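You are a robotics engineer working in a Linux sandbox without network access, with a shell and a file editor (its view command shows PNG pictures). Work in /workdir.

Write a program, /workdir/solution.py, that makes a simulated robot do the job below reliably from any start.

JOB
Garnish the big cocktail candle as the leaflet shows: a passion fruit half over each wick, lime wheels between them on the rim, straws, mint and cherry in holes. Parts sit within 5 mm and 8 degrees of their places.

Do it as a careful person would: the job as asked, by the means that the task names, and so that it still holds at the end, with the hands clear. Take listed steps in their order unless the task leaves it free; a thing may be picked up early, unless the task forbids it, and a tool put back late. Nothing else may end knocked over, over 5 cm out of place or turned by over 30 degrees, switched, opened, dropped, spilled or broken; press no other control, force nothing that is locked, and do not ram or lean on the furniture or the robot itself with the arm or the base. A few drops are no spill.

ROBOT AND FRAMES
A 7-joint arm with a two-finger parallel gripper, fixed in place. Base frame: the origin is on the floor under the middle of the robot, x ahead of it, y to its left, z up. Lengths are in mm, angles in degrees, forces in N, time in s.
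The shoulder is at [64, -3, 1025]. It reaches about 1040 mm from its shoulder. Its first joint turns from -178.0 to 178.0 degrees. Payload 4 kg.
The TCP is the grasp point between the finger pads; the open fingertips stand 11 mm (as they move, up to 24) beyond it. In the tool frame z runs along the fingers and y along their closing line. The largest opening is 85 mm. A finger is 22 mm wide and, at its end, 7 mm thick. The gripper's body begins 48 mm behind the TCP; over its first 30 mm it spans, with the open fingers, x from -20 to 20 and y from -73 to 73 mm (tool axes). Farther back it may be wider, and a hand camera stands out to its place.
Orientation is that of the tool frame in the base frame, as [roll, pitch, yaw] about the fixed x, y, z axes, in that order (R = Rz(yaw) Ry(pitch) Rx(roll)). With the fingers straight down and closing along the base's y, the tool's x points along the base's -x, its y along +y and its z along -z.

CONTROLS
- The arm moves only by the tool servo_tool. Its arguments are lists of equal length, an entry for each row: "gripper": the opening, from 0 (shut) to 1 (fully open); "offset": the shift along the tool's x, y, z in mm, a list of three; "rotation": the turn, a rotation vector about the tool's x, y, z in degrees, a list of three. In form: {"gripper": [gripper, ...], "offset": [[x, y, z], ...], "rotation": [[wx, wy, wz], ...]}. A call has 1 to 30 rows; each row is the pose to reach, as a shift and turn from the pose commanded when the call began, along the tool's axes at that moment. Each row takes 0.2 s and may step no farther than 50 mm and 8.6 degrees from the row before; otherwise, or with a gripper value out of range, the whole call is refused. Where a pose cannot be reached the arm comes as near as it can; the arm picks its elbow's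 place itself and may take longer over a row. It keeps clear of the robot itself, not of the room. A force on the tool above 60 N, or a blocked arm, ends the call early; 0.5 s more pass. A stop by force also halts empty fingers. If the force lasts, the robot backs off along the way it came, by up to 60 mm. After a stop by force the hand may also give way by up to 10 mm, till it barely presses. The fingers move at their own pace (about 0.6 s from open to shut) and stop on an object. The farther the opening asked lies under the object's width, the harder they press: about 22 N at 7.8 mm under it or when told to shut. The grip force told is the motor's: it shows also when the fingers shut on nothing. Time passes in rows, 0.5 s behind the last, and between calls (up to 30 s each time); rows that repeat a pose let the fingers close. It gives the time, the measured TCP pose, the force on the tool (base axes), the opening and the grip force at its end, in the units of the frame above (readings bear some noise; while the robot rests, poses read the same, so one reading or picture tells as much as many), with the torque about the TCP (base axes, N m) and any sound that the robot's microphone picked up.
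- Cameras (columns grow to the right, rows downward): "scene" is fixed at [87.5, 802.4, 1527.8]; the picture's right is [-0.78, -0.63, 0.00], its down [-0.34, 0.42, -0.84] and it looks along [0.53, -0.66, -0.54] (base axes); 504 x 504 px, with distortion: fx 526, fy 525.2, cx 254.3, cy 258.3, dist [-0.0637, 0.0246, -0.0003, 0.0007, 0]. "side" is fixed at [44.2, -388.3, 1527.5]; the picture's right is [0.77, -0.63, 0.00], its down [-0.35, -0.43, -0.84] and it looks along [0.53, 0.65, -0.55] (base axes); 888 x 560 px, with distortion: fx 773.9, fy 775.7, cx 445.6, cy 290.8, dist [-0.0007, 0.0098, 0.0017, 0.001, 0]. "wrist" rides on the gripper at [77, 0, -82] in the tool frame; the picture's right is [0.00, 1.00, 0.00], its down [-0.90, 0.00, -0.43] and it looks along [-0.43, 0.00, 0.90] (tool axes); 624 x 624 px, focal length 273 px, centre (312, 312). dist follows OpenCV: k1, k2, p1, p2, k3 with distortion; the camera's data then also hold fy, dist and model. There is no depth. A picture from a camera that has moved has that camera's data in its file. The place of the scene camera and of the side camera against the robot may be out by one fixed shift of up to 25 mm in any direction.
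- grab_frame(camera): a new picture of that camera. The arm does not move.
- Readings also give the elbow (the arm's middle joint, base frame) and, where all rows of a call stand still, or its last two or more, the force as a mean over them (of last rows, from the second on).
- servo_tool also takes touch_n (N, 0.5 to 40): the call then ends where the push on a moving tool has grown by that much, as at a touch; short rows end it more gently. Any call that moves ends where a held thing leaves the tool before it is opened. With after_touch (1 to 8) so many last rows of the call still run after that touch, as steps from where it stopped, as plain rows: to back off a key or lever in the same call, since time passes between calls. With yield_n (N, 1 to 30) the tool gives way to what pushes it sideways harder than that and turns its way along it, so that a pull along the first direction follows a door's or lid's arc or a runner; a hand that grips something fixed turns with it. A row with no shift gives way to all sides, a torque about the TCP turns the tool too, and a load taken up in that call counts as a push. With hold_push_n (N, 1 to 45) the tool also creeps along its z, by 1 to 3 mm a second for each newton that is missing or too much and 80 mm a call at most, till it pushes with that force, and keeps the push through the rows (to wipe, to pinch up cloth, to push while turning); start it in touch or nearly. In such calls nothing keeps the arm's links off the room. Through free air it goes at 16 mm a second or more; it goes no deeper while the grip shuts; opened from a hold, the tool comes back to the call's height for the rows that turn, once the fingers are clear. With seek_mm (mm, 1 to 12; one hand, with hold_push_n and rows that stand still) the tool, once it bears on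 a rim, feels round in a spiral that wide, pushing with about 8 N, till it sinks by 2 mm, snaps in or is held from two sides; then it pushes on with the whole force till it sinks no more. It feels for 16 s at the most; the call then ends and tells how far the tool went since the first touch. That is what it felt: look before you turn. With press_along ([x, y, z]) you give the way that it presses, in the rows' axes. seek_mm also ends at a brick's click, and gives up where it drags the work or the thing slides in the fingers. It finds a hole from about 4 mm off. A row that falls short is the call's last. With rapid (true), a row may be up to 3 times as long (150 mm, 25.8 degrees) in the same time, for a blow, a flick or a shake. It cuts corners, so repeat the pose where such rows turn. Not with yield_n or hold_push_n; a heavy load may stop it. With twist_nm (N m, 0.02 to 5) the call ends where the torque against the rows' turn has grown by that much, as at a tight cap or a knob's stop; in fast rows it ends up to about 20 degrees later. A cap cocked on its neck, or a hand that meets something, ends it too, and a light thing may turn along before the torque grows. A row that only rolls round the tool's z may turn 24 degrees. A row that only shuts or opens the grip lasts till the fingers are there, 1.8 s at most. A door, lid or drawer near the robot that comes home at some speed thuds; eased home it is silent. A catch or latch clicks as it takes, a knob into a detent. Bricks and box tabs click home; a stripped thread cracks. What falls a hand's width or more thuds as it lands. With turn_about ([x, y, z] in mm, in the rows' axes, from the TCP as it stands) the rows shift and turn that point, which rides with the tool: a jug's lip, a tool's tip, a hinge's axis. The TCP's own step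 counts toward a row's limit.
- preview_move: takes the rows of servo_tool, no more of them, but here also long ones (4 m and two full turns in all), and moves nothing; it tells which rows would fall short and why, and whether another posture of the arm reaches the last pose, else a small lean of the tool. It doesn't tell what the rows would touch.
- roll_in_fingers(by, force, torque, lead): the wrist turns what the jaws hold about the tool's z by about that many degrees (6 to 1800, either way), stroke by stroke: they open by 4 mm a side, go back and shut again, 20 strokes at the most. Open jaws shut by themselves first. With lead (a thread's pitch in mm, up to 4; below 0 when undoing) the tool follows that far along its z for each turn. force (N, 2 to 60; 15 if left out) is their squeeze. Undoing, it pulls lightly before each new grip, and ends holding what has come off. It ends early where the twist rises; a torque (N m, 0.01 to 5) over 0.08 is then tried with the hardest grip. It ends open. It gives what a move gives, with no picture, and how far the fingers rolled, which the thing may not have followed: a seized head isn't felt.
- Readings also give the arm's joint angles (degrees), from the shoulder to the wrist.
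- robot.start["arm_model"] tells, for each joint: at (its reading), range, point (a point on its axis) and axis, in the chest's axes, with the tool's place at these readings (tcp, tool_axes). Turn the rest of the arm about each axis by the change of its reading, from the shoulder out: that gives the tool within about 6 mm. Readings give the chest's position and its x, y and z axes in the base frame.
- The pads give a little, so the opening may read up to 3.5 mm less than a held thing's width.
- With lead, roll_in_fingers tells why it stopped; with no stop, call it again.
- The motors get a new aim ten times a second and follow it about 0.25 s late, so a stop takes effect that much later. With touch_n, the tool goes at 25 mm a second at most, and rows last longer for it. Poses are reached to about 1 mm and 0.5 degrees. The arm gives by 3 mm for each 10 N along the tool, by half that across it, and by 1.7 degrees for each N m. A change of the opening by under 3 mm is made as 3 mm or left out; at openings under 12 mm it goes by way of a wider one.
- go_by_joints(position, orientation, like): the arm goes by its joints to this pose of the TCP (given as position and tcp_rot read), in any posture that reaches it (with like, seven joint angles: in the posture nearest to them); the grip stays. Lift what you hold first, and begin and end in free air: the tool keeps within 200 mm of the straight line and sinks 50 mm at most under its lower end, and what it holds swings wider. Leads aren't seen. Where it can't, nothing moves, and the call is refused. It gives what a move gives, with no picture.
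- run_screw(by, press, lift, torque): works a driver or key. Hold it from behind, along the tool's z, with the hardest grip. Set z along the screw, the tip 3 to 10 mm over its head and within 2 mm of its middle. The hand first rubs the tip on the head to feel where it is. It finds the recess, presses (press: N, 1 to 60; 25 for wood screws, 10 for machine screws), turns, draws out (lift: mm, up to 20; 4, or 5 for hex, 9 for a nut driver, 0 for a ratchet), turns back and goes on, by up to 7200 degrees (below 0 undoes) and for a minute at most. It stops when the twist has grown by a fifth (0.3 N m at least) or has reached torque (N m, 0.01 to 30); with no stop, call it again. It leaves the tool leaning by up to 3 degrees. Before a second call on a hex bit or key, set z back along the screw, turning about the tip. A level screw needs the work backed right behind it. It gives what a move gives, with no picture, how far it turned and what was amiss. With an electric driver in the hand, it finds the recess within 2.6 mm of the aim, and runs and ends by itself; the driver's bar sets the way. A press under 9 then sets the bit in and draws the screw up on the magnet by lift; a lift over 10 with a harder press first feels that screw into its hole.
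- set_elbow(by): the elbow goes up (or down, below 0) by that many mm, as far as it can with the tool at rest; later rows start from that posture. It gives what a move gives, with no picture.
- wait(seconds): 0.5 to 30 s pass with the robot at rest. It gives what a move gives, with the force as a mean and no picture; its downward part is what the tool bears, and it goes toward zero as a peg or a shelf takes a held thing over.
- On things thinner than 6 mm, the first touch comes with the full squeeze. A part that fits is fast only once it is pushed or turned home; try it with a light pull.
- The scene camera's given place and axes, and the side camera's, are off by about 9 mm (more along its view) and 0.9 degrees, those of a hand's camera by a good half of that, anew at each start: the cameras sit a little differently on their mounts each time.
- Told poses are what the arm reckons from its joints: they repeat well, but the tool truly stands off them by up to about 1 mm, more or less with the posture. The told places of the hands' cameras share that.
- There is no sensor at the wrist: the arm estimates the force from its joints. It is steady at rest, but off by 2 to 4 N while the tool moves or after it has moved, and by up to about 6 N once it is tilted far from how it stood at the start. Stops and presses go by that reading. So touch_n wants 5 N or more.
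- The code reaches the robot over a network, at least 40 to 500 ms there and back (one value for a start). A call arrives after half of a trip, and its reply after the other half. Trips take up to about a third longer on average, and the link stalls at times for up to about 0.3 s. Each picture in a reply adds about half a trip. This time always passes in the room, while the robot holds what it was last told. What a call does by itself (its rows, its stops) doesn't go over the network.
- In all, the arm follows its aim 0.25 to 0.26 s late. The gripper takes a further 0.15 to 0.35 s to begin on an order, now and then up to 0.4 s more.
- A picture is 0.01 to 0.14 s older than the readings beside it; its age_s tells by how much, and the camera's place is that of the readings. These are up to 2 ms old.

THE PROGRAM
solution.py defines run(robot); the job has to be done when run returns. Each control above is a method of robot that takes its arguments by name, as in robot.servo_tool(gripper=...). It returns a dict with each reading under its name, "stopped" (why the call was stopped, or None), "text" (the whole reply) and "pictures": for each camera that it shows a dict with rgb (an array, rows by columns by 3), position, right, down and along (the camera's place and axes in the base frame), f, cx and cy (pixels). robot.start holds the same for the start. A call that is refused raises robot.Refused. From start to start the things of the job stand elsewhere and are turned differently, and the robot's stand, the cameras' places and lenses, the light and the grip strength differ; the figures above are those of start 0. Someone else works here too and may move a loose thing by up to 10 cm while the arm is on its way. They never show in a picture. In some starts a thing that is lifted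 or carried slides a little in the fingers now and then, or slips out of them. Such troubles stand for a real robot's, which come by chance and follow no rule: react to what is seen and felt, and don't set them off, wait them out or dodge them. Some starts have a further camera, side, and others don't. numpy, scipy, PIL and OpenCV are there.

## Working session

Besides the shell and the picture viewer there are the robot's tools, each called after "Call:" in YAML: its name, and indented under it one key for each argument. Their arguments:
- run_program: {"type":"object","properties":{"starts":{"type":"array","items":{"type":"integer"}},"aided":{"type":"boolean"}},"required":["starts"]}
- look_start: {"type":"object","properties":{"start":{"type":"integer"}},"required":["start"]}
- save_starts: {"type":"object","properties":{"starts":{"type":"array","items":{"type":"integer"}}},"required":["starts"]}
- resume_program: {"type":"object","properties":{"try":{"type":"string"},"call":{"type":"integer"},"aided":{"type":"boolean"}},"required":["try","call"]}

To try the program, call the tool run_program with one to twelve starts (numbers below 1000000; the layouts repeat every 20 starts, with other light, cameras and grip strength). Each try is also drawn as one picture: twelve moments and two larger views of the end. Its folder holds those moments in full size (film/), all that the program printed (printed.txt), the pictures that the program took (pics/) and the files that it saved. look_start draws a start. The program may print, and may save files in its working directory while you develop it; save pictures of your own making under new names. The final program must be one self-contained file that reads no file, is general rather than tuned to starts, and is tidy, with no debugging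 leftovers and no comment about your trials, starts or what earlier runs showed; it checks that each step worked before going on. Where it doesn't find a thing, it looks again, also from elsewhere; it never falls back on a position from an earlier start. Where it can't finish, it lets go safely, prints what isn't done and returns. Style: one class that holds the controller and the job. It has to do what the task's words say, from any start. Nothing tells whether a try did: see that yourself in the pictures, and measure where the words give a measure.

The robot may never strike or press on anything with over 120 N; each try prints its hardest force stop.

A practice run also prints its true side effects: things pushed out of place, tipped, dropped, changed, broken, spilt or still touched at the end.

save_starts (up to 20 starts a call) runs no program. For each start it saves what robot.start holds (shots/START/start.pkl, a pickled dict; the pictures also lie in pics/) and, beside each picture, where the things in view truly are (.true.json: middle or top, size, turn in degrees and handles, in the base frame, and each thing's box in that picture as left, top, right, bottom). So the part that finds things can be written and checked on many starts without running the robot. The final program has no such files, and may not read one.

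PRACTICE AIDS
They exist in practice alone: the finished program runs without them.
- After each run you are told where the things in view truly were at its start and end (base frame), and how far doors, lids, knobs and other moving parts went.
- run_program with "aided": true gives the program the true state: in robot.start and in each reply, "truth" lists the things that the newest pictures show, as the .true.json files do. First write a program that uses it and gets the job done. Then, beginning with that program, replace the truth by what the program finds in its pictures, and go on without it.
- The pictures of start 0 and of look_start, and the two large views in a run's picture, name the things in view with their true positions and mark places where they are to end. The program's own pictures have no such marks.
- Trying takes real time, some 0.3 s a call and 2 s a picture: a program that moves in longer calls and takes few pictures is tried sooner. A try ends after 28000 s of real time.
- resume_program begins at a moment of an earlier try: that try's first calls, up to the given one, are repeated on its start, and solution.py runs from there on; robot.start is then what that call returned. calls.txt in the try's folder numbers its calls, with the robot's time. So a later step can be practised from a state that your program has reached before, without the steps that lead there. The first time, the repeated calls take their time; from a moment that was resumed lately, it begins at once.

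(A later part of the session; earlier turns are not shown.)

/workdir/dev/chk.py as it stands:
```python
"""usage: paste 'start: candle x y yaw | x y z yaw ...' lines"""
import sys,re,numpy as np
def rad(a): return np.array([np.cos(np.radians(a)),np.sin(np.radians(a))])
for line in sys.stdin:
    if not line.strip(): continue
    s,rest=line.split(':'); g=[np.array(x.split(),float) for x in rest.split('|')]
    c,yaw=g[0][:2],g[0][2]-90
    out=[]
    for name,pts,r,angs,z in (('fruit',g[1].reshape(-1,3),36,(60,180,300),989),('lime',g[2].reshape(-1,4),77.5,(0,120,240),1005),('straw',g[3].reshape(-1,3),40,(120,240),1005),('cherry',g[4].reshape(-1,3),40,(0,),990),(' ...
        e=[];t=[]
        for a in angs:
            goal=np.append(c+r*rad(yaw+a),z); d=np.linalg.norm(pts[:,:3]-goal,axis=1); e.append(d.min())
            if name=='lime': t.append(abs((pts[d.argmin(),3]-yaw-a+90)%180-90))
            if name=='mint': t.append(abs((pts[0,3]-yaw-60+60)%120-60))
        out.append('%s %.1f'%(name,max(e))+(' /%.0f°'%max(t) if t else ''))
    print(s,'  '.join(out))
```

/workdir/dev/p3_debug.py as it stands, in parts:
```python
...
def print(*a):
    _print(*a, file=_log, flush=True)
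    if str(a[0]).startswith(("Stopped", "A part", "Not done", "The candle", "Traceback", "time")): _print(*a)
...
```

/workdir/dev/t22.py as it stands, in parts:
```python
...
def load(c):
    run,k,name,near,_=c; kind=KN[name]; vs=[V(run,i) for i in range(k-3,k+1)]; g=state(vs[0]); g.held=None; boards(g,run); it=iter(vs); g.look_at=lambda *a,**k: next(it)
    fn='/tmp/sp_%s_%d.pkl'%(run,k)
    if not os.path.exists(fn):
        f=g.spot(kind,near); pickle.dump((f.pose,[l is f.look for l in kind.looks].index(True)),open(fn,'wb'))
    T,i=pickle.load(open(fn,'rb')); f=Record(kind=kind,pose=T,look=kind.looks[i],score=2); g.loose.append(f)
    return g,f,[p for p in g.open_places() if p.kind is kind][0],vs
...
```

View /workdir/runs/026_start406/film.png

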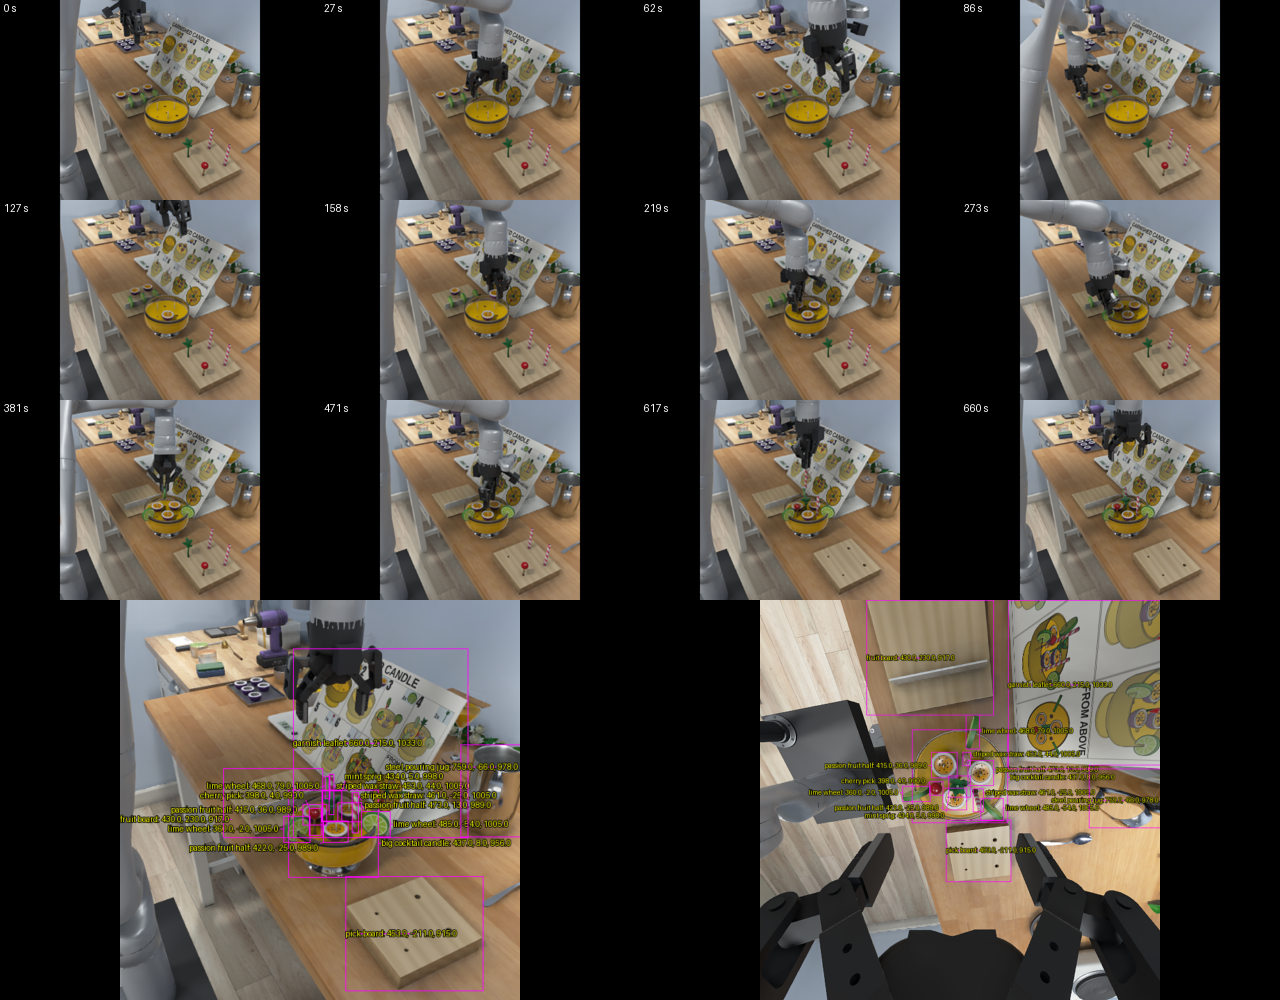

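```bash
cd /workdir/dev; cat > seq2.py <<'E'
import sys,glob,json,numpy as np
for d in sys.argv[1:]:
    F=sorted(glob.glob('/workdir/runs/%s/pics/*wrist.json'%d)); o=[]; P=[]
    for k,f in enumerate(F):
        j=json.load(open(f)); R=np.array([j['right'],j['down'],j['along']]).T
        P.append(np.array(j['position'])+R@[0,34.4,106.8])
    c=P[-4]; line=''
    for k,p in enumerate(P):
        if k and np.linalg.norm(p[:2]-P[k-1][:2])>95: line+=' |%d:'%k
        line+=' %d'%round(p[2]-1000)
    print(d[4:],line,'\n')
E
python seq2.py 026_start402 026_start400 026_start401 026_start403 026_start406 026_start407
```

```text
start402  167 |1: 266 |2: 135 74 |4: 74 68 59 68 121 |9: 237 |10: 236 |11: 237 |12: 236 46 45 -29 |16: 63 47 7 45 |20: 44 44 -29 |23: 62 46 8 44 |27: 47 44 -29 |30: 63 47 8 45 |34: 46 46 0 |37: 87 71 61 34 67 |42: 55 56 -1 |45: 95 71 61 32 65 |50: 56 55 -1 |53: 95 71 61 33 65 |58: 62 54 36 |61: 139 90 79 46 78 |66: 74 73 25 |69: 144 77 67 34 72 |74: 75 72 46 |77: 170 101 92 57 90 |82: 85 85 47 |85: 184 103 94 58 91 145 126 127 

start400  162 |1: 261 |2: 131 |3: 71 |4: 70 64 55 63 116 |9: 210 |10: 209 |11: 210 |12: 208 41 41 -32 |16: 58 42 4 41 |20: 42 41 -32 |23: 58 42 3 41 |27: 42 46 -31 |30: 119 99 99 |33: 104 |34: 105 |35: 99 |36: 93 |37: 55 48 -33 |40: 61 44 4 42 |44: 44 43 -4 |47: 82 62 34 66 |51: 51 51 -6 |54: 90 70 61 33 65 |59: 53 52 -5 |62: 91 69 59 32 64 |67: 58 50 31 |70: 135 85 74 41 73 |75: 69 69 18 |78: 139 72 62 28 68 |83: 70 68 43 |86: 165 96 88 52 85 |91: 80 81 44 |94: 178 99 86 54 88 |99: 118 99 99 

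start401  221 265 |2: 135 74 |4: 74 67 59 68 121 |9: 232 |10: 236 |11: 237 |12: 233 44 44 -31 |16: 234 |17: 236 |18: 236 |19: 233 43 45 -30 |23: 60 46 5 44 |27: 48 44 -32 |30: 61 46 5 44 |34: 45 46 -27 |37: 63 50 10 49 |41: 46 50 -3 |44: 84 68 60 31 63 |49: 54 54 -4 |52: 95 69 59 31 63 |57: 55 55 -2 |60: 93 70 60 32 64 |65: 57 54 33 |68: 139 88 77 44 75 |73: 78 72 22 |76: 141 75 74 66 31 72 |82: 73 72 47 |85: 169 103 93 57 90 |90: 87 86 47 |93: 183 102 93 57 91 |98: 145 124 125 

start403  166 |1: 265 136 74 |4: 74 68 59 68 122 265 136 |11: 73 |12: 75 67 58 68 121 |17: 228 |18: 228 |19: 230 |20: 229 44 44 -30 |24: 62 47 7 45 |28: 44 44 -29 |31: 63 47 7 45 |35: 44 45 -30 |38: 62 48 7 45 |42: 45 46 -1 |45: 86 70 59 32 66 |50: 55 55 -1 |53: 95 70 60 32 64 |58: 56 55 -2 |61: 94 71 61 32 64 |66: 59 55 34 |69: 139 89 78 45 79 |74: 74 73 23 |77: 143 76 67 33 72 |82: 72 72 46 |85: 169 102 91 56 89 85 84 46 |93: 183 102 92 57 90 |98: 138 118 119 

start406  198 |1: 265 135 |3: 75 |4: 74 67 59 68 122 |9: 223 |10: 223 |11: 224 |12: 224 44 44 -29 |16: 224 |17: 224 |18: 224 |19: 223 44 44 -30 |23: 62 47 6 43 |27: 44 45 -30 |30: 62 47 7 45 |34: 43 45 -30 |37: 64 47 7 45 |41: 46 45 -2 |44: 85 71 61 33 65 |49: 55 53 -3 |52: 94 70 60 32 63 |57: 54 55 -3 |60: 94 70 59 41 94 70 60 31 64 |69: 60 53 36 |72: 139 89 79 45 77 |77: 73 72 21 |80: 142 75 65 31 72 |85: 73 72 47 |88: 170 101 91 56 89 |93: 85 84 46 |96: 182 100 90 55 87 |101: 132 112 113 

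start407  166 266 135 74 |4: 73 68 59 67 122 |9: 232 |10: 233 |11: 234 |12: 231 44 44 -31 |16: 234 |17: 233 |18: 233 |19: 230 44 44 -30 |23: 62 45 7 44 |27: 46 48 -29 |30: 63 43 3 45 |34: 46 45 -31 |37: 62 44 5 45 |41: 45 45 -1 |44: 84 70 60 33 64 |49: 54 54 -2 |52: 95 70 60 32 64 |57: 63 55 -2 |60: 94 70 60 33 64 |65: 59 54 35 |68: 139 89 79 45 76 |73: 73 72 21 |76: 142 74 66 31 73 |81: 74 71 47 |84: 169 101 92 56 88 |89: 84 83 47 |92: 182 102 92 58 89 |97: 140 122 122 
```

```bash
cd /workdir/dev; python - <<'E'
import glob,cv2,numpy as np
T=[]
for s,ks in ((400,(28,29,35,38)),(401,(14,15,21,22)),(406,(14,15,21,22)),(407,(14,15,21,22))):
    F=sorted(glob.glob('/workdir/runs/026_start%d/pics/*wrist.png'%s)); r=[]
    for k in ks:
        im=cv2.resize(cv2.imread(F[k])[60:520,82:542],(300,300),interpolation=cv2.INTER_AREA); cv2.putText(im,'%d #%d'%(s,k),(4,16),0,0.55,(255,0,0),2); r.append(im)
    T.append(np.hstack(r))
cv2.imwrite('a.png',np.vstack(T))
E
grep -n "grab_frame" ../runs/026_start400/calls.txt | sed -n '29,30p'; sed -n '108,126p' ../runs/026_start400/calls.txt | cut -c1-160
```

```text
106:106 151.8 s grab_frame
117:117 168.7 s grab_frame
108 155.5 s servo_tool
109 156.5 s servo_tool
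110 157.5 s servo_tool
111 159.1 s servo_tool
112 161.0 s servo_tool
113 163.0 s servo_tool
114 164.8 s servo_tool
115 166.0 s servo_tool
116 168.6 s servo_tool
117 168.7 s grab_frame
118 171.8 s servo_tool
119 171.8 s grab_frame
120 176.7 s servo_tool
121 176.8 s grab_frame
122 180.6 s servo_tool
123 180.7 s grab_frame
124 182.6 s servo_tool
125 182.7 s grab_frame
126 184.5 s servo_tool
```

View /workdir/dev/a.png

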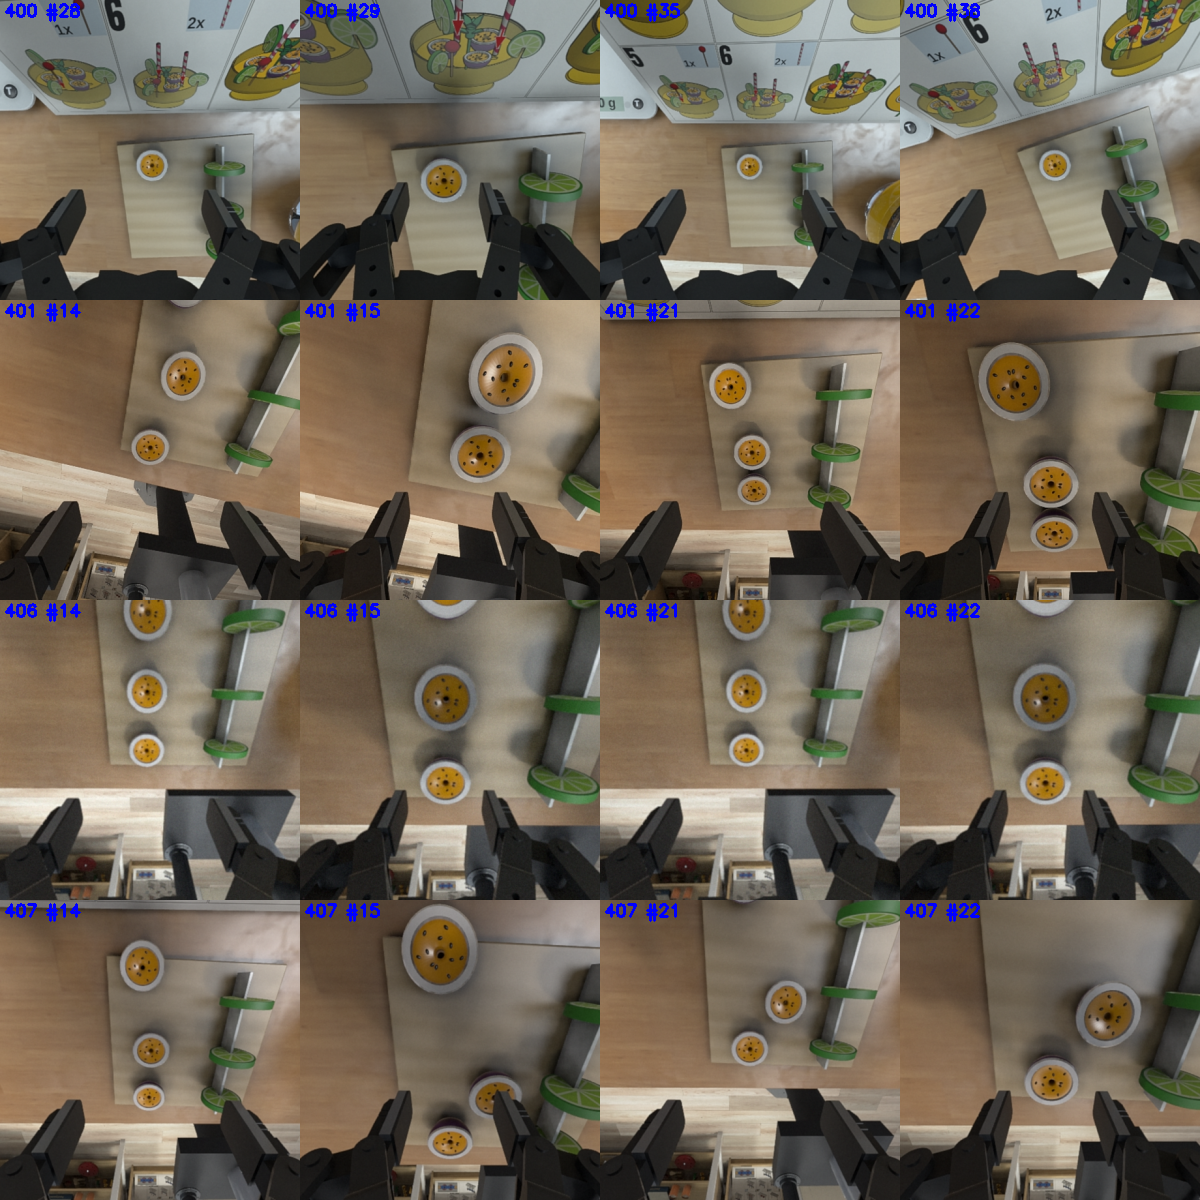

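```bash
cd /workdir/dev; n=$(grep -n grab_frame ../runs/026_start406/calls.txt | sed -n '15p' | cut -d: -f1); sed -n "$((n-5)),$((n+20))p" ../runs/026_start406/calls.txt | tr '\n' ';'; echo; n=$(grep -n grab_frame ../runs/026_start406/calls.txt | sed -n '22p' | cut -d: -f1); sed -n "$((n-5)),$((n+12))p" ../runs/026_start406/calls.txt | tr '\n' ';'; echo; ls ../runs/026_start406/pics | sed -n '1,8p'; ls ../runs/026_start406; cat ../runs/026_start406/printed.txt
```

```text
31 46.8 s servo_tool;32 50.8 s servo_tool;33 51.8 s servo_tool;34 52.8 s servo_tool;35 53.8 s servo_tool;36 53.9 s grab_frame;37 55.2 s servo_tool;38 56.2 s servo_tool;39 57.6 s servo_tool;40 61.6 s servo_tool;41 62.6 s servo_tool;42 62.7 s grab_frame;43 64.3 s servo_tool;44 64.5 s grab_frame;45 66.1 s servo_tool;46 66.2 s grab_frame;47 67.9 s servo_tool;48 68.0 s grab_frame;49 73.2 s servo_tool;50 73.3 s grab_frame;51 74.7 s servo_tool;52 74.8 s grab_frame;53 76.2 s servo_tool;54 80.4 s servo_tool;55 81.4 s servo_tool;56 82.4 s servo_tool;
53 76.2 s servo_tool;54 80.4 s servo_tool;55 81.4 s servo_tool;56 82.4 s servo_tool;57 83.4 s servo_tool;58 83.5 s grab_frame;59 86.2 s servo_tool;60 87.2 s servo_tool;61 88.2 s servo_tool;62 89.2 s servo_tool;63 90.8 s servo_tool;64 93.2 s servo_tool;65 94.7 s servo_tool;66 97.4 s servo_tool;67 97.5 s grab_frame;68 98.8 s servo_tool;69 99.8 s servo_tool;70 100.8 s servo_tool;
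000_scene.json
000_scene.png
000_side.json
000_side.png
000_wrist.json
000_wrist.png
005_wrist.json
005_wrist.png
calls.txt
film
film.png
pics
printed.txt
solution.py
The candle is garnished.
```

Call:
run_program:
  starts: [410,411,412,413,414,415,416,417,418,419]
  aided: false

```text
start 410: the program ran to its end; ended at 596 s after 417 calls; force stops 0; side effects: none; picture: runs/027_start410/film.png
truly, at the start (base frame, mm): big cocktail candle middle [454.0, 30.0, 956.0], turned -89.0 degrees; passion fruit half middle [414.0, 275.0, 919.0], turned -90.0 degrees; passion fruit half middle [480.0, 275.0, 919.0], turned -90.0 degrees; passion fruit half middle [546.0, 275.0, 919.0], turned -90.0 degrees; lime wheel middle [422.0, 185.0, 937.0], turned -90.0 degrees; lime wheel middle [480.0, 185.0, 937.0], turned -90.0 degrees; lime wheel middle [538.0, 185.0, 937.0], turned -90.0 degrees; striped wax straw middle [538.0, -181.0, 961.0], turned -107.0 degrees; striped wax straw middle [515.0, -257.0, 961.0], turned -107.0 degrees; cherry pick middle [436.0, -235.0, 946.0], turned -107.0 degrees; mint sprig middle [459.0, -158.0, 955.0], turned -107.0 degrees; fruit board middle [480.0, 230.0, 917.0], turned -90.0 degrees; garnish leaflet middle [710.0, 215.0, 1033.0], turned -90.0 degrees; pick board middle [488.0, -207.0, 915.0], turned -107.0 degrees
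truly, at the end (base frame, mm): big cocktail candle middle [454.0, 30.0, 956.0], turned -89.0 degrees; passion fruit half middle [490.0, 30.0, 989.0], turned 171.0 degrees; passion fruit half middle [436.0, -2.0, 989.0], turned -29.0 degrees; passion fruit half middle [435.0, 61.0, 989.0], turned -178.0 degrees; lime wheel middle [493.0, -37.0, 1005.0], turned -61.0 degrees; lime wheel middle [492.0, 97.0, 1005.0], turned 60.0 degrees; lime wheel middle [375.0, 28.0, 1005.0], turned 0.0 degrees; striped wax straw middle [474.0, -5.0, 1005.0], turned -107.0 degrees; striped wax straw middle [473.0, 65.0, 1005.0], turned -152.0 degrees; cherry pick middle [413.0, 30.0, 990.0], turned -7.0 degrees; mint sprig middle [452.0, 29.0, 999.0], turned -119.0 degrees; fruit board middle [480.0, 230.0, 917.0], turned -90.0 degrees; garnish leaflet middle [710.0, 215.0, 1033.0], turned -90.0 degrees; pick board middle [488.0, -207.0, 915.0], turned -107.0 degrees; steel pouring jug middle [809.0, -66.0, 978.0], turned 38.0 degrees
truly, parts that move: kitchen scale tare button slides from 0 (shut) to 2 (open) mm: -0 at the start, -0 to -0 on the way, -0 at the end
The candle is garnished.

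start 411: the program ran to its end; ended at 694 s after 434 calls; force stops 0; side effects: none; picture: runs/027_start411/film.png
truly, at the start (base frame, mm): big cocktail candle middle [475.0, 28.0, 956.0], turned -95.0 degrees; passion fruit half middle [414.0, 275.0, 919.0], turned -90.0 degrees; passion fruit half middle [480.0, 275.0, 919.0], turned -90.0 degrees; passion fruit half middle [546.0, 275.0, 919.0], turned -90.0 degrees; lime wheel middle [422.0, 185.0, 937.0], turned -90.0 degrees; lime wheel middle [480.0, 185.0, 937.0], turned -90.0 degrees; lime wheel middle [538.0, 185.0, 937.0], turned -90.0 degrees; striped wax straw middle [544.0, -200.0, 961.0], turned -103.0 degrees; striped wax straw middle [526.0, -278.0, 961.0], turned -103.0 degrees; cherry pick middle [446.0, -260.0, 946.0], turned -103.0 degrees; mint sprig middle [464.0, -182.0, 955.0], turned -103.0 degrees; pick board middle [496.0, -230.0, 915.0], turned -103.0 degrees; fruit board middle [480.0, 230.0, 917.0], turned -90.0 degrees
truly, at the end (base frame, mm): big cocktail candle middle [475.0, 28.0, 956.0], turned -95.0 degrees; passion fruit half middle [455.0, -1.0, 989.0], turned -35.0 degrees; passion fruit half middle [512.0, 25.0, 989.0], turned -135.0 degrees; passion fruit half middle [460.0, 60.0, 989.0], turned 176.0 degrees; lime wheel middle [520.0, 91.0, 1005.0], turned 54.0 degrees; lime wheel middle [508.0, -42.0, 1005.0], turned -67.0 degrees; lime wheel middle [398.0, 34.0, 1005.0], turned -6.0 degrees; striped wax straw middle [498.0, 60.0, 1005.0], turned -93.0 degrees; striped wax straw middle [492.0, -9.0, 1005.0], turned 59.0 degrees; cherry pick middle [436.0, 32.0, 990.0], turned -39.0 degrees; mint sprig middle [479.0, 28.0, 998.0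], turned -5.0 degrees; fruit board middle [480.0, 230.0, 917.0], turned -90.0 degrees; garnish leaflet middle [710.0, 215.0, 1033.0], turned -90.0 degrees; pick board middle [495.0, -229.0, 915.0], turned -103.0 degrees; steel pouring jug middle [809.0, -66.0, 978.0], turned 38.0 degrees
truly, parts that move: kitchen scale tare button slides from 0 (shut) to 2 (open) mm: -0 at the start, -0 to -0 on the way, -0 at the end
The candle is garnished.

start 412: the program ran to its end; ended at 676 s after 429 calls; force stops 0; side effects: none; picture: runs/027_start412/film.png
truly, at the start (base frame, mm): big cocktail candle middle [576.0, -16.0, 956.0], turned 71.0 degrees; passion fruit half middle [514.0, 275.0, 919.0], turned -90.0 degrees; passion fruit half middle [580.0, 275.0, 919.0], turned -90.0 degrees; passion fruit half middle [646.0, 275.0, 919.0], turned -90.0 degrees; lime wheel middle [522.0, 185.0, 937.0], turned -90.0 degrees; lime wheel middle [580.0, 185.0, 937.0], turned -90.0 degrees; lime wheel middle [638.0, 185.0, 937.0], turned -90.0 degrees; striped wax straw middle [593.0, -175.0, 961.0], turned -84.0 degrees; striped wax straw middle [601.0, -254.0, 961.0], turned -84.0 degrees; cherry pick middle [520.0, -264.0, 946.0], turned -84.0 degrees; mint sprig middle [512.0, -184.0, 955.0], turned -84.0 degrees; pick board middle [557.0, -219.0, 915.0], turned -84.0 degrees; fruit board middle [580.0, 230.0, 917.0], turned -90.0 degrees
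truly, at the end (base frame, mm): big cocktail candle middle [576.0, -16.0, 956.0], turned 71.0 degrees; passion fruit half middle [604.0, 8.0, 989.0], turned 131.0 degrees; passion fruit half middle [542.0, -4.0, 989.0], turned -69.0 degrees; passion fruit half middle [583.0, -51.0, 989.0], turned 0.0 degrees; lime wheel middle [519.0, -67.0, 1005.0], turned 41.0 degrees; lime wheel middle [650.0, -42.0, 1005.0], turned 161.0 degrees; lime wheel middle [562.0, 60.0, 1005.0], turned 100.0 degrees; striped wax straw middle [568.0, 23.0, 1005.0], turned -146.0 degrees; striped wax straw middle [546.0, -43.0, 1005.0], turned -49.0 degrees; cherry pick middle [614.0, -28.0, 990.0], turned -22.0 degrees; mint sprig middle [579.0, -13.0, 998.0], turned 42.0 degrees; pick board middle [557.0, -219.0, 915.0], turned -84.0 degrees; fruit board middle [580.0, 230.0, 917.0], turned -90.0 degrees; garnish leaflet middle [822.0, 215.0, 1033.0], turned -90.0 degrees; steel pouring jug middle [909.0, -66.0, 978.0], turned 38.0 degrees; waxy teaspoon middle [821.0, -225.0, 907.0], turned -1.0 degrees
truly, parts that move: kitchen scale tare button slides from 0 (shut) to 2 (open) mm: -0 at the start, -0 to -0 on the way, -0 at the end
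The candle is garnished.

start 413: the program ran to its end; ended at 697 s after 431 calls; force stops 0; side effects: none; picture: runs/027_start413/film.png
truly, at the start (base frame, mm): big cocktail candle middle [555.0, 14.0, 956.0], turned 180.0 degrees; passion fruit half middle [527.0, 298.0, 919.0], turned -94.0 degrees; passion fruit half middle [592.0, 293.0, 919.0], turned -94.0 degrees; passion fruit half middle [658.0, 288.0, 919.0], turned -94.0 degrees; lime wheel middle [528.0, 207.0, 937.0], turned -94.0 degrees; lime wheel middle [586.0, 203.0, 937.0], turned -94.0 degrees; lime wheel middle [644.0, 199.0, 937.0], turned -94.0 degrees; striped wax straw middle [623.0, -180.0, 961.0], turned -95.0 degrees; striped wax straw middle [616.0, -260.0, 961.0], turned -95.0 degrees; cherry pick middle [535.0, -254.0, 946.0], turned -95.0 degrees; mint sprig middle [542.0, -174.0, 955.0], turned -95.0 degrees; fruit board middle [589.0, 248.0, 917.0], turned -94.0 degrees
truly, at the end (base frame, mm): big cocktail candle middle [555.0, 14.0, 956.0], turned 180.0 degrees; passion fruit half middle [523.0, 32.0, 989.0], turned -124.0 degrees; passion fruit half middle [586.0, 32.0, 989.0], turned 4.0 degrees; passion fruit half middle [554.0, -23.0, 989.0], turned 6.0 degrees; lime wheel middle [488.0, -24.0, 1005.0], turned 29.0 degrees; lime wheel middle [555.0, 92.0, 1005.0], turned -91.0 degrees; lime wheel middle [622.0, -26.0, 1005.0], turned 149.0 degrees; striped wax straw middle [589.0, -7.0, 1005.0], turned 15.0 degrees; striped wax straw middle [519.0, -6.0, 1005.0], turned 16.0 degrees; cherry pick middle [555.0, 53.0, 990.0], turned -106.0 degrees; mint sprig middle [555.0, 12.0, 999.0], turned -89.0 degrees; pick board middle [580.0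, -216.0, 915.0], turned -95.0 degrees; fruit board middle [589.0, 248.0, 917.0], turned -94.0 degrees; garnish leaflet middle [810.0, 215.0, 1033.0], turned -90.0 degrees; steel pouring jug middle [909.0, -66.0, 978.0], turned 38.0 degrees
truly, parts that move: kitchen scale tare button slides from 0 (shut) to 2 (open) mm: -0 at the start, -0 to -0 on the way, -0 at the end
The candle is garnished.

start 414: the program ran to its end; ended at 679 s after 423 calls; force stops 0; side effects: none; picture: runs/027_start414/film.png
truly, at the start (base frame, mm): big cocktail candle middle [568.0, 77.0, 956.0], turned -93.0 degrees; passion fruit half middle [514.0, 375.0, 919.0], turned -90.0 degrees; passion fruit half middle [580.0, 375.0, 919.0], turned -90.0 degrees; passion fruit half middle [665.0, 394.0, 919.0], turned -68.0 degrees; lime wheel middle [522.0, 285.0, 937.0], turned -90.0 degrees; lime wheel middle [580.0, 285.0, 937.0], turned -90.0 degrees; lime wheel middle [638.0, 285.0, 937.0], turned -90.0 degrees; striped wax straw middle [637.0, -101.0, 961.0], turned -95.0 degrees; striped wax straw middle [630.0, -180.0, 961.0], turned -95.0 degrees; cherry pick middle [549.0, -174.0, 946.0], turned -95.0 degrees; mint sprig middle [556.0, -94.0, 955.0], turned -95.0 degrees
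truly, at the end (base frame, mm): big cocktail candle middle [568.0, 77.0, 956.0], turned -93.0 degrees; passion fruit half middle [604.0, 75.0, 989.0], turned 177.0 degrees; passion fruit half middle [549.0, 46.0, 989.0], turned -31.0 degrees; passion fruit half middle [551.0, 108.0, 989.0], turned -163.0 degrees; lime wheel middle [610.0, 141.0, 1005.0], turned 57.0 degrees; lime wheel middle [490.0, 80.0, 1005.0], turned -1.0 degrees; lime wheel middle [603.0, 8.0, 1005.0], turned -62.0 degrees; striped wax straw middle [590.0, 111.0, 1005.0], turned 66.0 degrees; striped wax straw middle [586.0, 41.0, 1005.0], turned 52.0 degrees; cherry pick middle [527.0, 78.0, 990.0], turned -28.0 degrees; mint sprig middle [570.0, 78.0, 998.0], turned -3.0 degrees; pick board middle [594.0, -137.0, 915.0], turned -95.0 degrees; fruit board middle [580.0, 330.0, 917.0], turned -90.0 degrees; garnish leaflet middle [810.0, 315.0, 1033.0], turned -90.0 degrees; steel pouring jug middle [909.0, 34.0, 978.0], turned 38.0 degrees; waxy teaspoon middle [821.0, -125.0, 907.0], turned -1.0 degrees
truly, parts that move: kitchen scale tare button slides from 0 (shut) to 2 (open) mm: -0 at the start, -0 to -0 on the way, -0 at the end
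The candle is garnished.

start 415: the program ran to its end; ended at 645 s after 430 calls; force stops 0; side effects: none; picture: runs/027_start415/film.png
truly, at the start (base frame, mm): big cocktail candle middle [530.0, -52.0, 956.0], turned -69.0 degrees; passion fruit half middle [464.0, 244.0, 919.0], turned -90.0 degrees; passion fruit half middle [530.0, 244.0, 919.0], turned -90.0 degrees; passion fruit half middle [596.0, 244.0, 919.0], turned -90.0 degrees; lime wheel middle [473.0, 154.0, 937.0], turned -90.0 degrees; lime wheel middle [531.0, 154.0, 937.0], turned -90.0 degrees; lime wheel middle [589.0, 154.0, 937.0], turned -90.0 degrees; striped wax straw middle [574.0, -209.0, 961.0], turned -90.0 degrees; striped wax straw middle [575.0, -289.0, 961.0], turned -90.0 degrees; cherry pick middle [493.0, -291.0, 946.0], turned -90.0 degrees; mint sprig middle [492.0, -211.0, 955.0], turned -90.0 degrees; pick board middle [534.0, -250.0, 915.0], turned -90.0 degrees
truly, at the end (base frame, mm): big cocktail candle middle [530.0, -52.0, 956.0], turned -69.0 degrees; passion fruit half middle [502.0, -29.0, 989.0], turned -170.0 degrees; passion fruit half middle [564.0, -40.0, 989.0], turned 151.0 degrees; passion fruit half middle [524.0, -88.0, 989.0], turned -10.0 degrees; lime wheel middle [589.0, -102.0, 1005.0], turned 143.0 degrees; lime wheel middle [542.0, 24.0, 1005.0], turned -97.0 degrees; lime wheel middle [458.0, -81.0, 1005.0], turned 23.0 degrees; striped wax straw middle [537.0, -12.0, 1005.0], turned -120.0 degrees; striped wax straw middle [561.0, -77.0, 1005.0], turned -159.0 degrees; cherry pick middle [494.0, -67.0, 990.0], turned -9.0 degrees; mint sprig middle [532.0, -50.0, 998.0], turned 21.0 degrees; pick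 board middle [534.0, -249.0, 915.0], turned -90.0 degrees; garnish leaflet middle [760.0, 165.0, 1033.0], turned -90.0 degrees; fruit board middle [530.0, 199.0, 917.0], turned -90.0 degrees; steel pouring jug middle [859.0, -116.0, 978.0], turned 38.0 degrees
truly, parts that move: kitchen scale tare button slides from 0 (shut) to 2 (open) mm: -0 at the start, -0 to -0 on the way, -0 at the end
The candle is garnished.

start 416: the program ran to its end; ended at 741 s after 427 calls; force stops 0; side effects: none; picture: runs/027_start416/film.png
truly, at the start (base frame, mm): big cocktail candle middle [428.0, 2.0, 956.0], turned 38.0 degrees; passion fruit half middle [359.0, 293.0, 919.0], turned -88.0 degrees; passion fruit half middle [425.0, 295.0, 919.0], turned -88.0 degrees; passion fruit half middle [491.0, 297.0, 919.0], turned -88.0 degrees; lime wheel middle [369.0, 203.0, 937.0], turned -88.0 degrees; lime wheel middle [427.0, 205.0, 937.0], turned -88.0 degrees; lime wheel middle [485.0, 206.0, 937.0], turned -88.0 degrees; striped wax straw middle [479.0, -193.0, 961.0], turned -88.0 degrees; striped wax straw middle [482.0, -273.0, 961.0], turned -88.0 degrees; cherry pick middle [400.0, -277.0, 946.0], turned -88.0 degrees; mint sprig middle [397.0, -197.0, 955.0], turned -88.0 degrees; fruit board middle [426.0, 250.0, 917.0], turned -88.0 degrees; garnish leaflet middle [660.0, 215.0, 1033.0], turned -90.0 degrees; pick board middle [440.0, -234.0, 915.0], turned -88.0 degrees
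truly, at the end (base frame, mm): big cocktail candle middle [428.0, 2.0, 956.0], turned 38.0 degrees; passion fruit half middle [405.0, 30.0, 989.0], turned -179.0 degrees; passion fruit half middle [464.0, 8.0, 989.0], turned -81.0 degrees; passion fruit half middle [415.0, -31.0, 989.0], turned -9.0 degrees; lime wheel middle [351.0, -9.0, 1005.0], turned 8.0 degrees; lime wheel middle [456.0, 73.0, 1005.0], turned 67.0 degrees; lime wheel middle [476.0, -59.0, 1005.0], turned -50.0 degrees; striped wax straw middle [442.0, 39.0, 1005.0], turned 118.0 degrees; striped wax straw middle [388.0, -4.0, 1005.0], turned -74.0 degrees; cherry pick middle [453.0, -30.0, 990.0], turned -9.0 degrees; mint sprig middle [431.0, 2.0, 998.0], turned 9.0 degrees; pick board middle [440.0, -234.0, 915.0], turned -88.0 degrees; garnish leaflet middle [660.0, 215.0, 1033.0], turned -90.0 degrees; fruit board middle [426.0, 250.0, 917.0], turned -88.0 degrees; steel pouring jug middle [759.0, -66.0, 978.0], turned 38.0 degrees
truly, parts that move: kitchen scale tare button slides from 0 (shut) to 2 (open) mm: -0 at the start, -0 to -0 on the way, -0 at the end
The candle is garnished.

start 417: the program ran to its end; ended at 580 s after 426 calls; force stops 0; side effects: none; picture: runs/027_start417/film.png
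truly, at the start (base frame, mm): big cocktail candle middle [497.0, 72.0, 956.0], turned -104.0 degrees; passion fruit half middle [398.0, 377.0, 919.0], turned -26.0 degrees; passion fruit half middle [480.0, 375.0, 919.0], turned -90.0 degrees; passion fruit half middle [546.0, 375.0, 919.0], turned -90.0 degrees; lime wheel middle [422.0, 285.0, 937.0], turned -90.0 degrees; lime wheel middle [480.0, 285.0, 937.0], turned -90.0 degrees; lime wheel middle [538.0, 285.0, 937.0], turned -90.0 degrees; striped wax straw middle [520.0, -93.0, 961.0], turned -88.0 degrees; striped wax straw middle [522.0, -173.0, 961.0], turned -88.0 degrees; cherry pick middle [441.0, -176.0, 946.0], turned -88.0 degrees; mint sprig middle [438.0, -96.0, 955.0], turned -89.0 degrees; fruit board middle [480.0, 330.0, 917.0], turned -90.0 degrees; pick board middle [481.0, -134.0, 915.0], turned -88.0 degrees
truly, at the end (base frame, mm): big cocktail candle middle [498.0, 72.0, 956.0], turned -104.0 degrees; passion fruit half middle [473.0, 46.0, 989.0], turned 1.0 degrees; passion fruit half middle [533.0, 63.0, 989.0], turned -144.0 degrees; passion fruit half middle [488.0, 106.0, 989.0], turned 168.0 degrees; lime wheel middle [519.0, -2.0, 1005.0], turned -75.0 degrees; lime wheel middle [551.0, 128.0, 1005.0], turned 46.0 degrees; lime wheel middle [422.0, 90.0, 1005.0], turned -14.0 degrees; striped wax straw middle [525.0, 101.0, 1005.0], turned -69.0 degrees; striped wax straw middle [508.0, 33.0, 1005.0], turned 45.0 degrees; cherry pick middle [459.0, 82.0, 990.0], turned 17.0 degrees; mint sprig middle [500.0, 72.0, 998.0], turned -14.0 degrees; pick board middle [481.0, -134.0, 915.0], turned -88.0 degrees; garnish leaflet middle [710.0, 315.0, 1033.0], turned -90.0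 degrees; fruit board middle [480.0, 330.0, 917.0], turned -90.0 degrees; steel pouring jug middle [809.0, 34.0, 978.0], turned 38.0 degrees; waxy teaspoon middle [721.0, -125.0, 907.0], turned -1.0 degrees
truly, parts that move: kitchen scale tare button slides from 0 (shut) to 2 (open) mm: -0 at the start, -0 to -0 on the way, -0 at the end
The candle is garnished.

start 418: the program ran to its end; ended at 780 s after 483 calls; force stops 0; side effects: none; picture: runs/027_start418/film.png
truly, at the start (base frame, mm): big cocktail candle middle [475.0, -31.0, 956.0], turned -95.0 degrees; passion fruit half middle [414.0, 275.0, 919.0], turned -90.0 degrees; passion fruit half middle [480.0, 275.0, 919.0], turned -90.0 degrees; passion fruit half middle [546.0, 275.0, 919.0], turned -90.0 degrees; lime wheel middle [422.0, 185.0, 937.0], turned -90.0 degrees; lime wheel middle [480.0, 185.0, 937.0], turned -90.0 degrees; lime wheel middle [538.0, 185.0, 937.0], turned -90.0 degrees; striped wax straw middle [534.0, -182.0, 961.0], turned -88.0 degrees; striped wax straw middle [536.0, -262.0, 961.0], turned -88.0 degrees; cherry pick middle [455.0, -266.0, 946.0], turned -88.0 degrees; mint sprig middle [452.0, -185.0, 955.0], turned -88.0 degrees; pick board middle [495.0, -223.0, 915.0], turned -88.0 degrees; fruit board middle [480.0, 230.0, 917.0], turned -90.0 degrees
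truly, at the end (base frame, mm): big cocktail candle middle [431.0, 12.0, 956.0], turned -98.0 degrees; passion fruit half middle [409.0, -15.0, 989.0], turned -37.0 degrees; passion fruit half middle [467.0, 8.0, 989.0], turned -126.0 degrees; passion fruit half middle [417.0, 45.0, 989.0], turned -177.0 degrees; lime wheel middle [353.0, 23.0, 1005.0], turned -7.0 degrees; lime wheel middle [459.0, -59.0, 1005.0], turned -69.0 degrees; lime wheel middle [478.0, 74.0, 1005.0], turned 50.0 degrees; striped wax straw middle [446.0, -25.0, 1005.0], turned 24.0 degrees; striped wax straw middle [455.0, 45.0, 1005.0], turned 94.0 degrees; cherry pick middle [392.0, 18.0, 990.0], turned -96.0 degrees; mint sprig middle [432.0, 11.0, 999.0], turned -7.0 degrees; fruit board middle [480.0, 230.0, 917.0], turned -90.0 degrees; pick board middle [495.0, -223.0, 915.0], turned -88.0 degrees; garnish leaflet middle [710.0, 215.0, 1033.0], turned -90.0 degrees
truly, parts that move: kitchen scale tare button slides from 0 (shut) to 2 (open) mm: -0 at the start, -0 to -0 on the way, -0 at the end
The candle is garnished.

start 419: the program ran to its end; ended at 718 s after 427 calls; force stops 0; side effects: none; picture: runs/027_start419/film.png
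truly, at the start (base frame, mm): big cocktail candle middle [584.0, -49.0, 956.0], turned 168.0 degrees; passion fruit half middle [520.0, 245.0, 919.0], turned -94.0 degrees; passion fruit half middle [586.0, 240.0, 919.0], turned -94.0 degrees; passion fruit half middle [651.0, 236.0, 919.0], turned -94.0 degrees; lime wheel middle [521.0, 155.0, 937.0], turned -94.0 degrees; lime wheel middle [579.0, 151.0, 937.0], turned -94.0 degrees; lime wheel middle [637.0, 146.0, 937.0], turned -94.0 degrees; striped wax straw middle [602.0, -225.0, 961.0], turned -89.0 degrees; striped wax straw middle [604.0, -305.0, 961.0], turned -89.0 degrees; cherry pick middle [522.0, -307.0, 946.0], turned -89.0 degrees; mint sprig middle [521.0, -227.0, 955.0], turned -89.0 degrees; fruit board middle [582.0, 196.0, 917.0], turned -94.0 degrees
truly, at the end (base frame, mm): big cocktail candle middle [584.0, -49.0, 956.0], turned 168.0 degrees; passion fruit half middle [557.0, -25.0, 989.0], turned -145.0 degrees; passion fruit half middle [577.0, -85.0, 989.0], turned -6.0 degrees; passion fruit half middle [618.0, -37.0, 989.0], turned 174.0 degrees; lime wheel middle [601.0, 26.0, 1005.0], turned 77.0 degrees; lime wheel middle [510.0, -72.0, 1005.0], turned 16.0 degrees; lime wheel middle [641.0, -102.0, 1005.0], turned -43.0 degrees; striped wax straw middle [545.0, -62.0, 1005.0], turned 30.0 degrees; striped wax straw middle [614.0, -77.0, 1005.0], turned 41.0 degrees; cherry pick middle [593.0, -11.0, 990.0], turned 139.0 degrees; mint sprig middle [583.0, -53.0, 998.0], turned -101.0 degrees; pick board middle [563.0, -265.0, 915.0], turned -89.0 degrees; garnish leaflet middle [810.0, 165.0, 1033.0], turned -90.0 degrees; fruit board middle [582.0, 196.0, 917.0], turned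 -94.0 degrees; steel pouring jug middle [909.0, -116.0, 978.0], turned 38.0 degrees; waxy teaspoon middle [821.0, -275.0, 907.0], turned -1.0 degrees
truly, parts that move: kitchen scale tare button slides from 0 (shut) to 2 (open) mm: -0 at the start, -0 to -0 on the way, -0 at the end
The candle is garnished.
```

```bash
cd /workdir/dev; cmp final_v2.py ../solution.py && cmp ../runs/027_start419/solution.py ../solution.py && echo "solution = tried version"; python chk.py <<'E'
410: 454 30 -89 | 490 30 989 436 -2 989 435 61 989 | 493 -37 1005 -61 492 97 1005 60 375 28 1005 0 | 474 -5 1005 473 65 1005 | 413 30 990 | 452 29 999 -119
411: 475 28 -95 | 455 -1 989 512 25 989 460 60 989 | 520 91 1005 54 508 -42 1005 -67 398 34 1005 -6 | 498 60 1005 492 -9 1005 | 436 32 990 | 479 28 998 -5
412: 576 -16 71 | 604 8 989 542 -4 989 583 -51 989 | 519 -67 1005 41 650 -42 1005 161 562 60 1005 100 | 568 23 1005 546 -43 1005 | 614 -28 990 | 579 -13 998 42
413: 555 14 180 | 523 32 989 586 32 989 554 -23 989 | 488 -24 1005 29 555 92 1005 -91 622 -26 1005 149 | 589 -7 1005 519 -6 1005 | 555 53 990 | 555 12 999 -89
414: 568 77 -93 | 604 75 989 549 46 989 551 108 989 | 610 141 1005 57 490 80 1005 -1 603 8 1005 -62 | 590 111 1005 586 41 1005 | 527 78 990 | 570 78 998 -3
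415: 530 -52 -69 | 502 -29 989 564 -40 989 524 -88 989 | 589 -102 1005 143 542 24 1005 -97 458 -81 1005 23 | 537 -12 1005 561 -77 1005 | 494 -67 990 | 532 -50 998 21
416: 428 2 38 | 405 30 989 464 8 989 415 -31 989 | 351 -9 1005 8 456 73 1005 67 476 -59 1005 -50 | 442 39 1005 388 -4 1005 | 453 -30 990 | 431 2 998 9
417: 498 72 -104 | 473 46 989 533 63 989 488 106 989 | 519 -2 1005 -75 551 128 1005 46 422 90 1005 -14 | 525 101 1005 508 33 1005 | 459 82 990 | 500 72 998 -14
418: 431 12 -98 | 409 -15 989 467 8 989 417 45 989 | 353 23 1005 -7 459 -59 1005 -69 478 74 1005 50 | 446 -25 1005 455 45 1005 | 392 18 990 | 432 11 999 -7
419: 584 -49 168 | 557 -25 989 577 -85 989 618 -37 989 | 601 26 1005 77 510 -72 1005 16 641 -102 1005 -43 | 545 -62 1005 614 -77 1005 | 593 -11 990 | 583 -53 998 -101
E
for s in 410 411 412 413 414 415 416 417 418 419; do echo -n "$s:$(ls ../runs/027_start$s/pics/*wrist.png | wc -l) "; done; echo; python seq2.py 027_start418 027_start411 027_start413
```

```text
solution = tried version
410 fruit 0.8  lime 1.6 /2°  straw 0.9  cherry 1.2  mint 2.4 /0°
411 fruit 1.1  lime 0.8 /2°  straw 0.8  cherry 1.0  mint 4.0 /0°
412 fruit 0.9  lime 1.5 /1°  straw 0.8  cherry 1.0  mint 4.2 /1°
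413 fruit 1.4  lime 1.3 /1°  straw 1.4  cherry 1.0  mint 2.2 /1°
414 fruit 1.3  lime 1.2 /2°  straw 0.5  cherry 1.5  mint 2.2 /0°
415 fruit 1.0  lime 1.7 /2°  straw 0.9  cherry 1.5  mint 2.8 /0°
416 fruit 1.0  lime 1.3 /2°  straw 1.0  cherry 0.6  mint 3.0 /1°
417 fruit 0.6  lime 1.1 /1°  straw 1.2  cherry 0.4  mint 2.0 /0°
418 fruit 1.4  lime 1.3 /2°  straw 1.6  cherry 0.7  mint 1.7 /1°
419 fruit 0.9  lime 1.3 /2°  straw 1.3  cherry 1.3  mint 4.1 /1°
410:92 411:94 412:94 413:94 414:93 415:96 416:93 417:93 418:109 419:93 
start418  216 265 135 73 |4: 74 68 59 68 122 266 135 73 |12: 73 68 59 68 121 |17: 223 |18: 225 |19: 224 |20: 224 45 45 -30 |24: 62 46 6 45 |28: 45 45 -29 |31: 64 47 7 47 |35: 44 46 -28 |38: 61 47 8 46 |42: 46 46 -1 |45: 86 71 61 49 87 72 62 51 87 72 62 33 67 |58: 56 56 -2 |61: 95 70 61 32 64 |66: 57 57 -2 |69: 95 70 61 38 71 |74: 61 54 36 |77: 139 89 80 46 77 |82: 73 73 21 |85: 143 77 66 32 73 |90: 73 73 48 |93: 170 102 92 58 91 |98: 86 85 48 |101: 182 104 94 59 92 |106: 133 113 114 

start411  187 |1: 265 136 74 |4: 73 69 58 68 121 |9: 234 |10: 233 |11: 234 |12: 233 45 45 -30 |16: 63 47 7 45 |20: 44 45 -29 |23: 62 46 6 45 |27: 45 44 -28 |30: 64 48 9 46 |34: 47 46 -1 |37: 86 71 61 34 67 |42: 55 55 -1 |45: 95 70 60 33 64 |50: 55 55 -2 |53: 94 70 60 32 64 |58: 59 55 35 |61: 139 89 87 78 44 78 |67: 74 75 22 |70: 144 75 65 31 78 |75: 74 73 47 |78: 170 102 92 58 89 |83: 86 84 48 |86: 181 101 91 57 89 |91: 142 123 123 

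start413  208 |1: 266 134 75 |4: 73 67 59 68 121 |9: 228 |10: 228 |11: 228 |12: 229 45 46 -29 |16: 63 47 7 45 |20: 46 51 -29 |23: 60 47 6 45 |27: 45 45 -30 |30: 62 47 7 45 |34: 48 47 -3 |37: 86 70 60 31 64 |42: 56 56 -1 |45: 95 70 61 32 65 |50: 55 58 -2 |53: 94 70 61 32 64 |58: 62 55 36 |61: 141 89 88 78 45 76 |67: 73 73 22 |70: 143 75 66 32 72 |75: 73 72 47 |78: 169 102 90 56 88 |83: 85 85 48 |86: 182 100 92 57 89 |91: 138 118 118 
```

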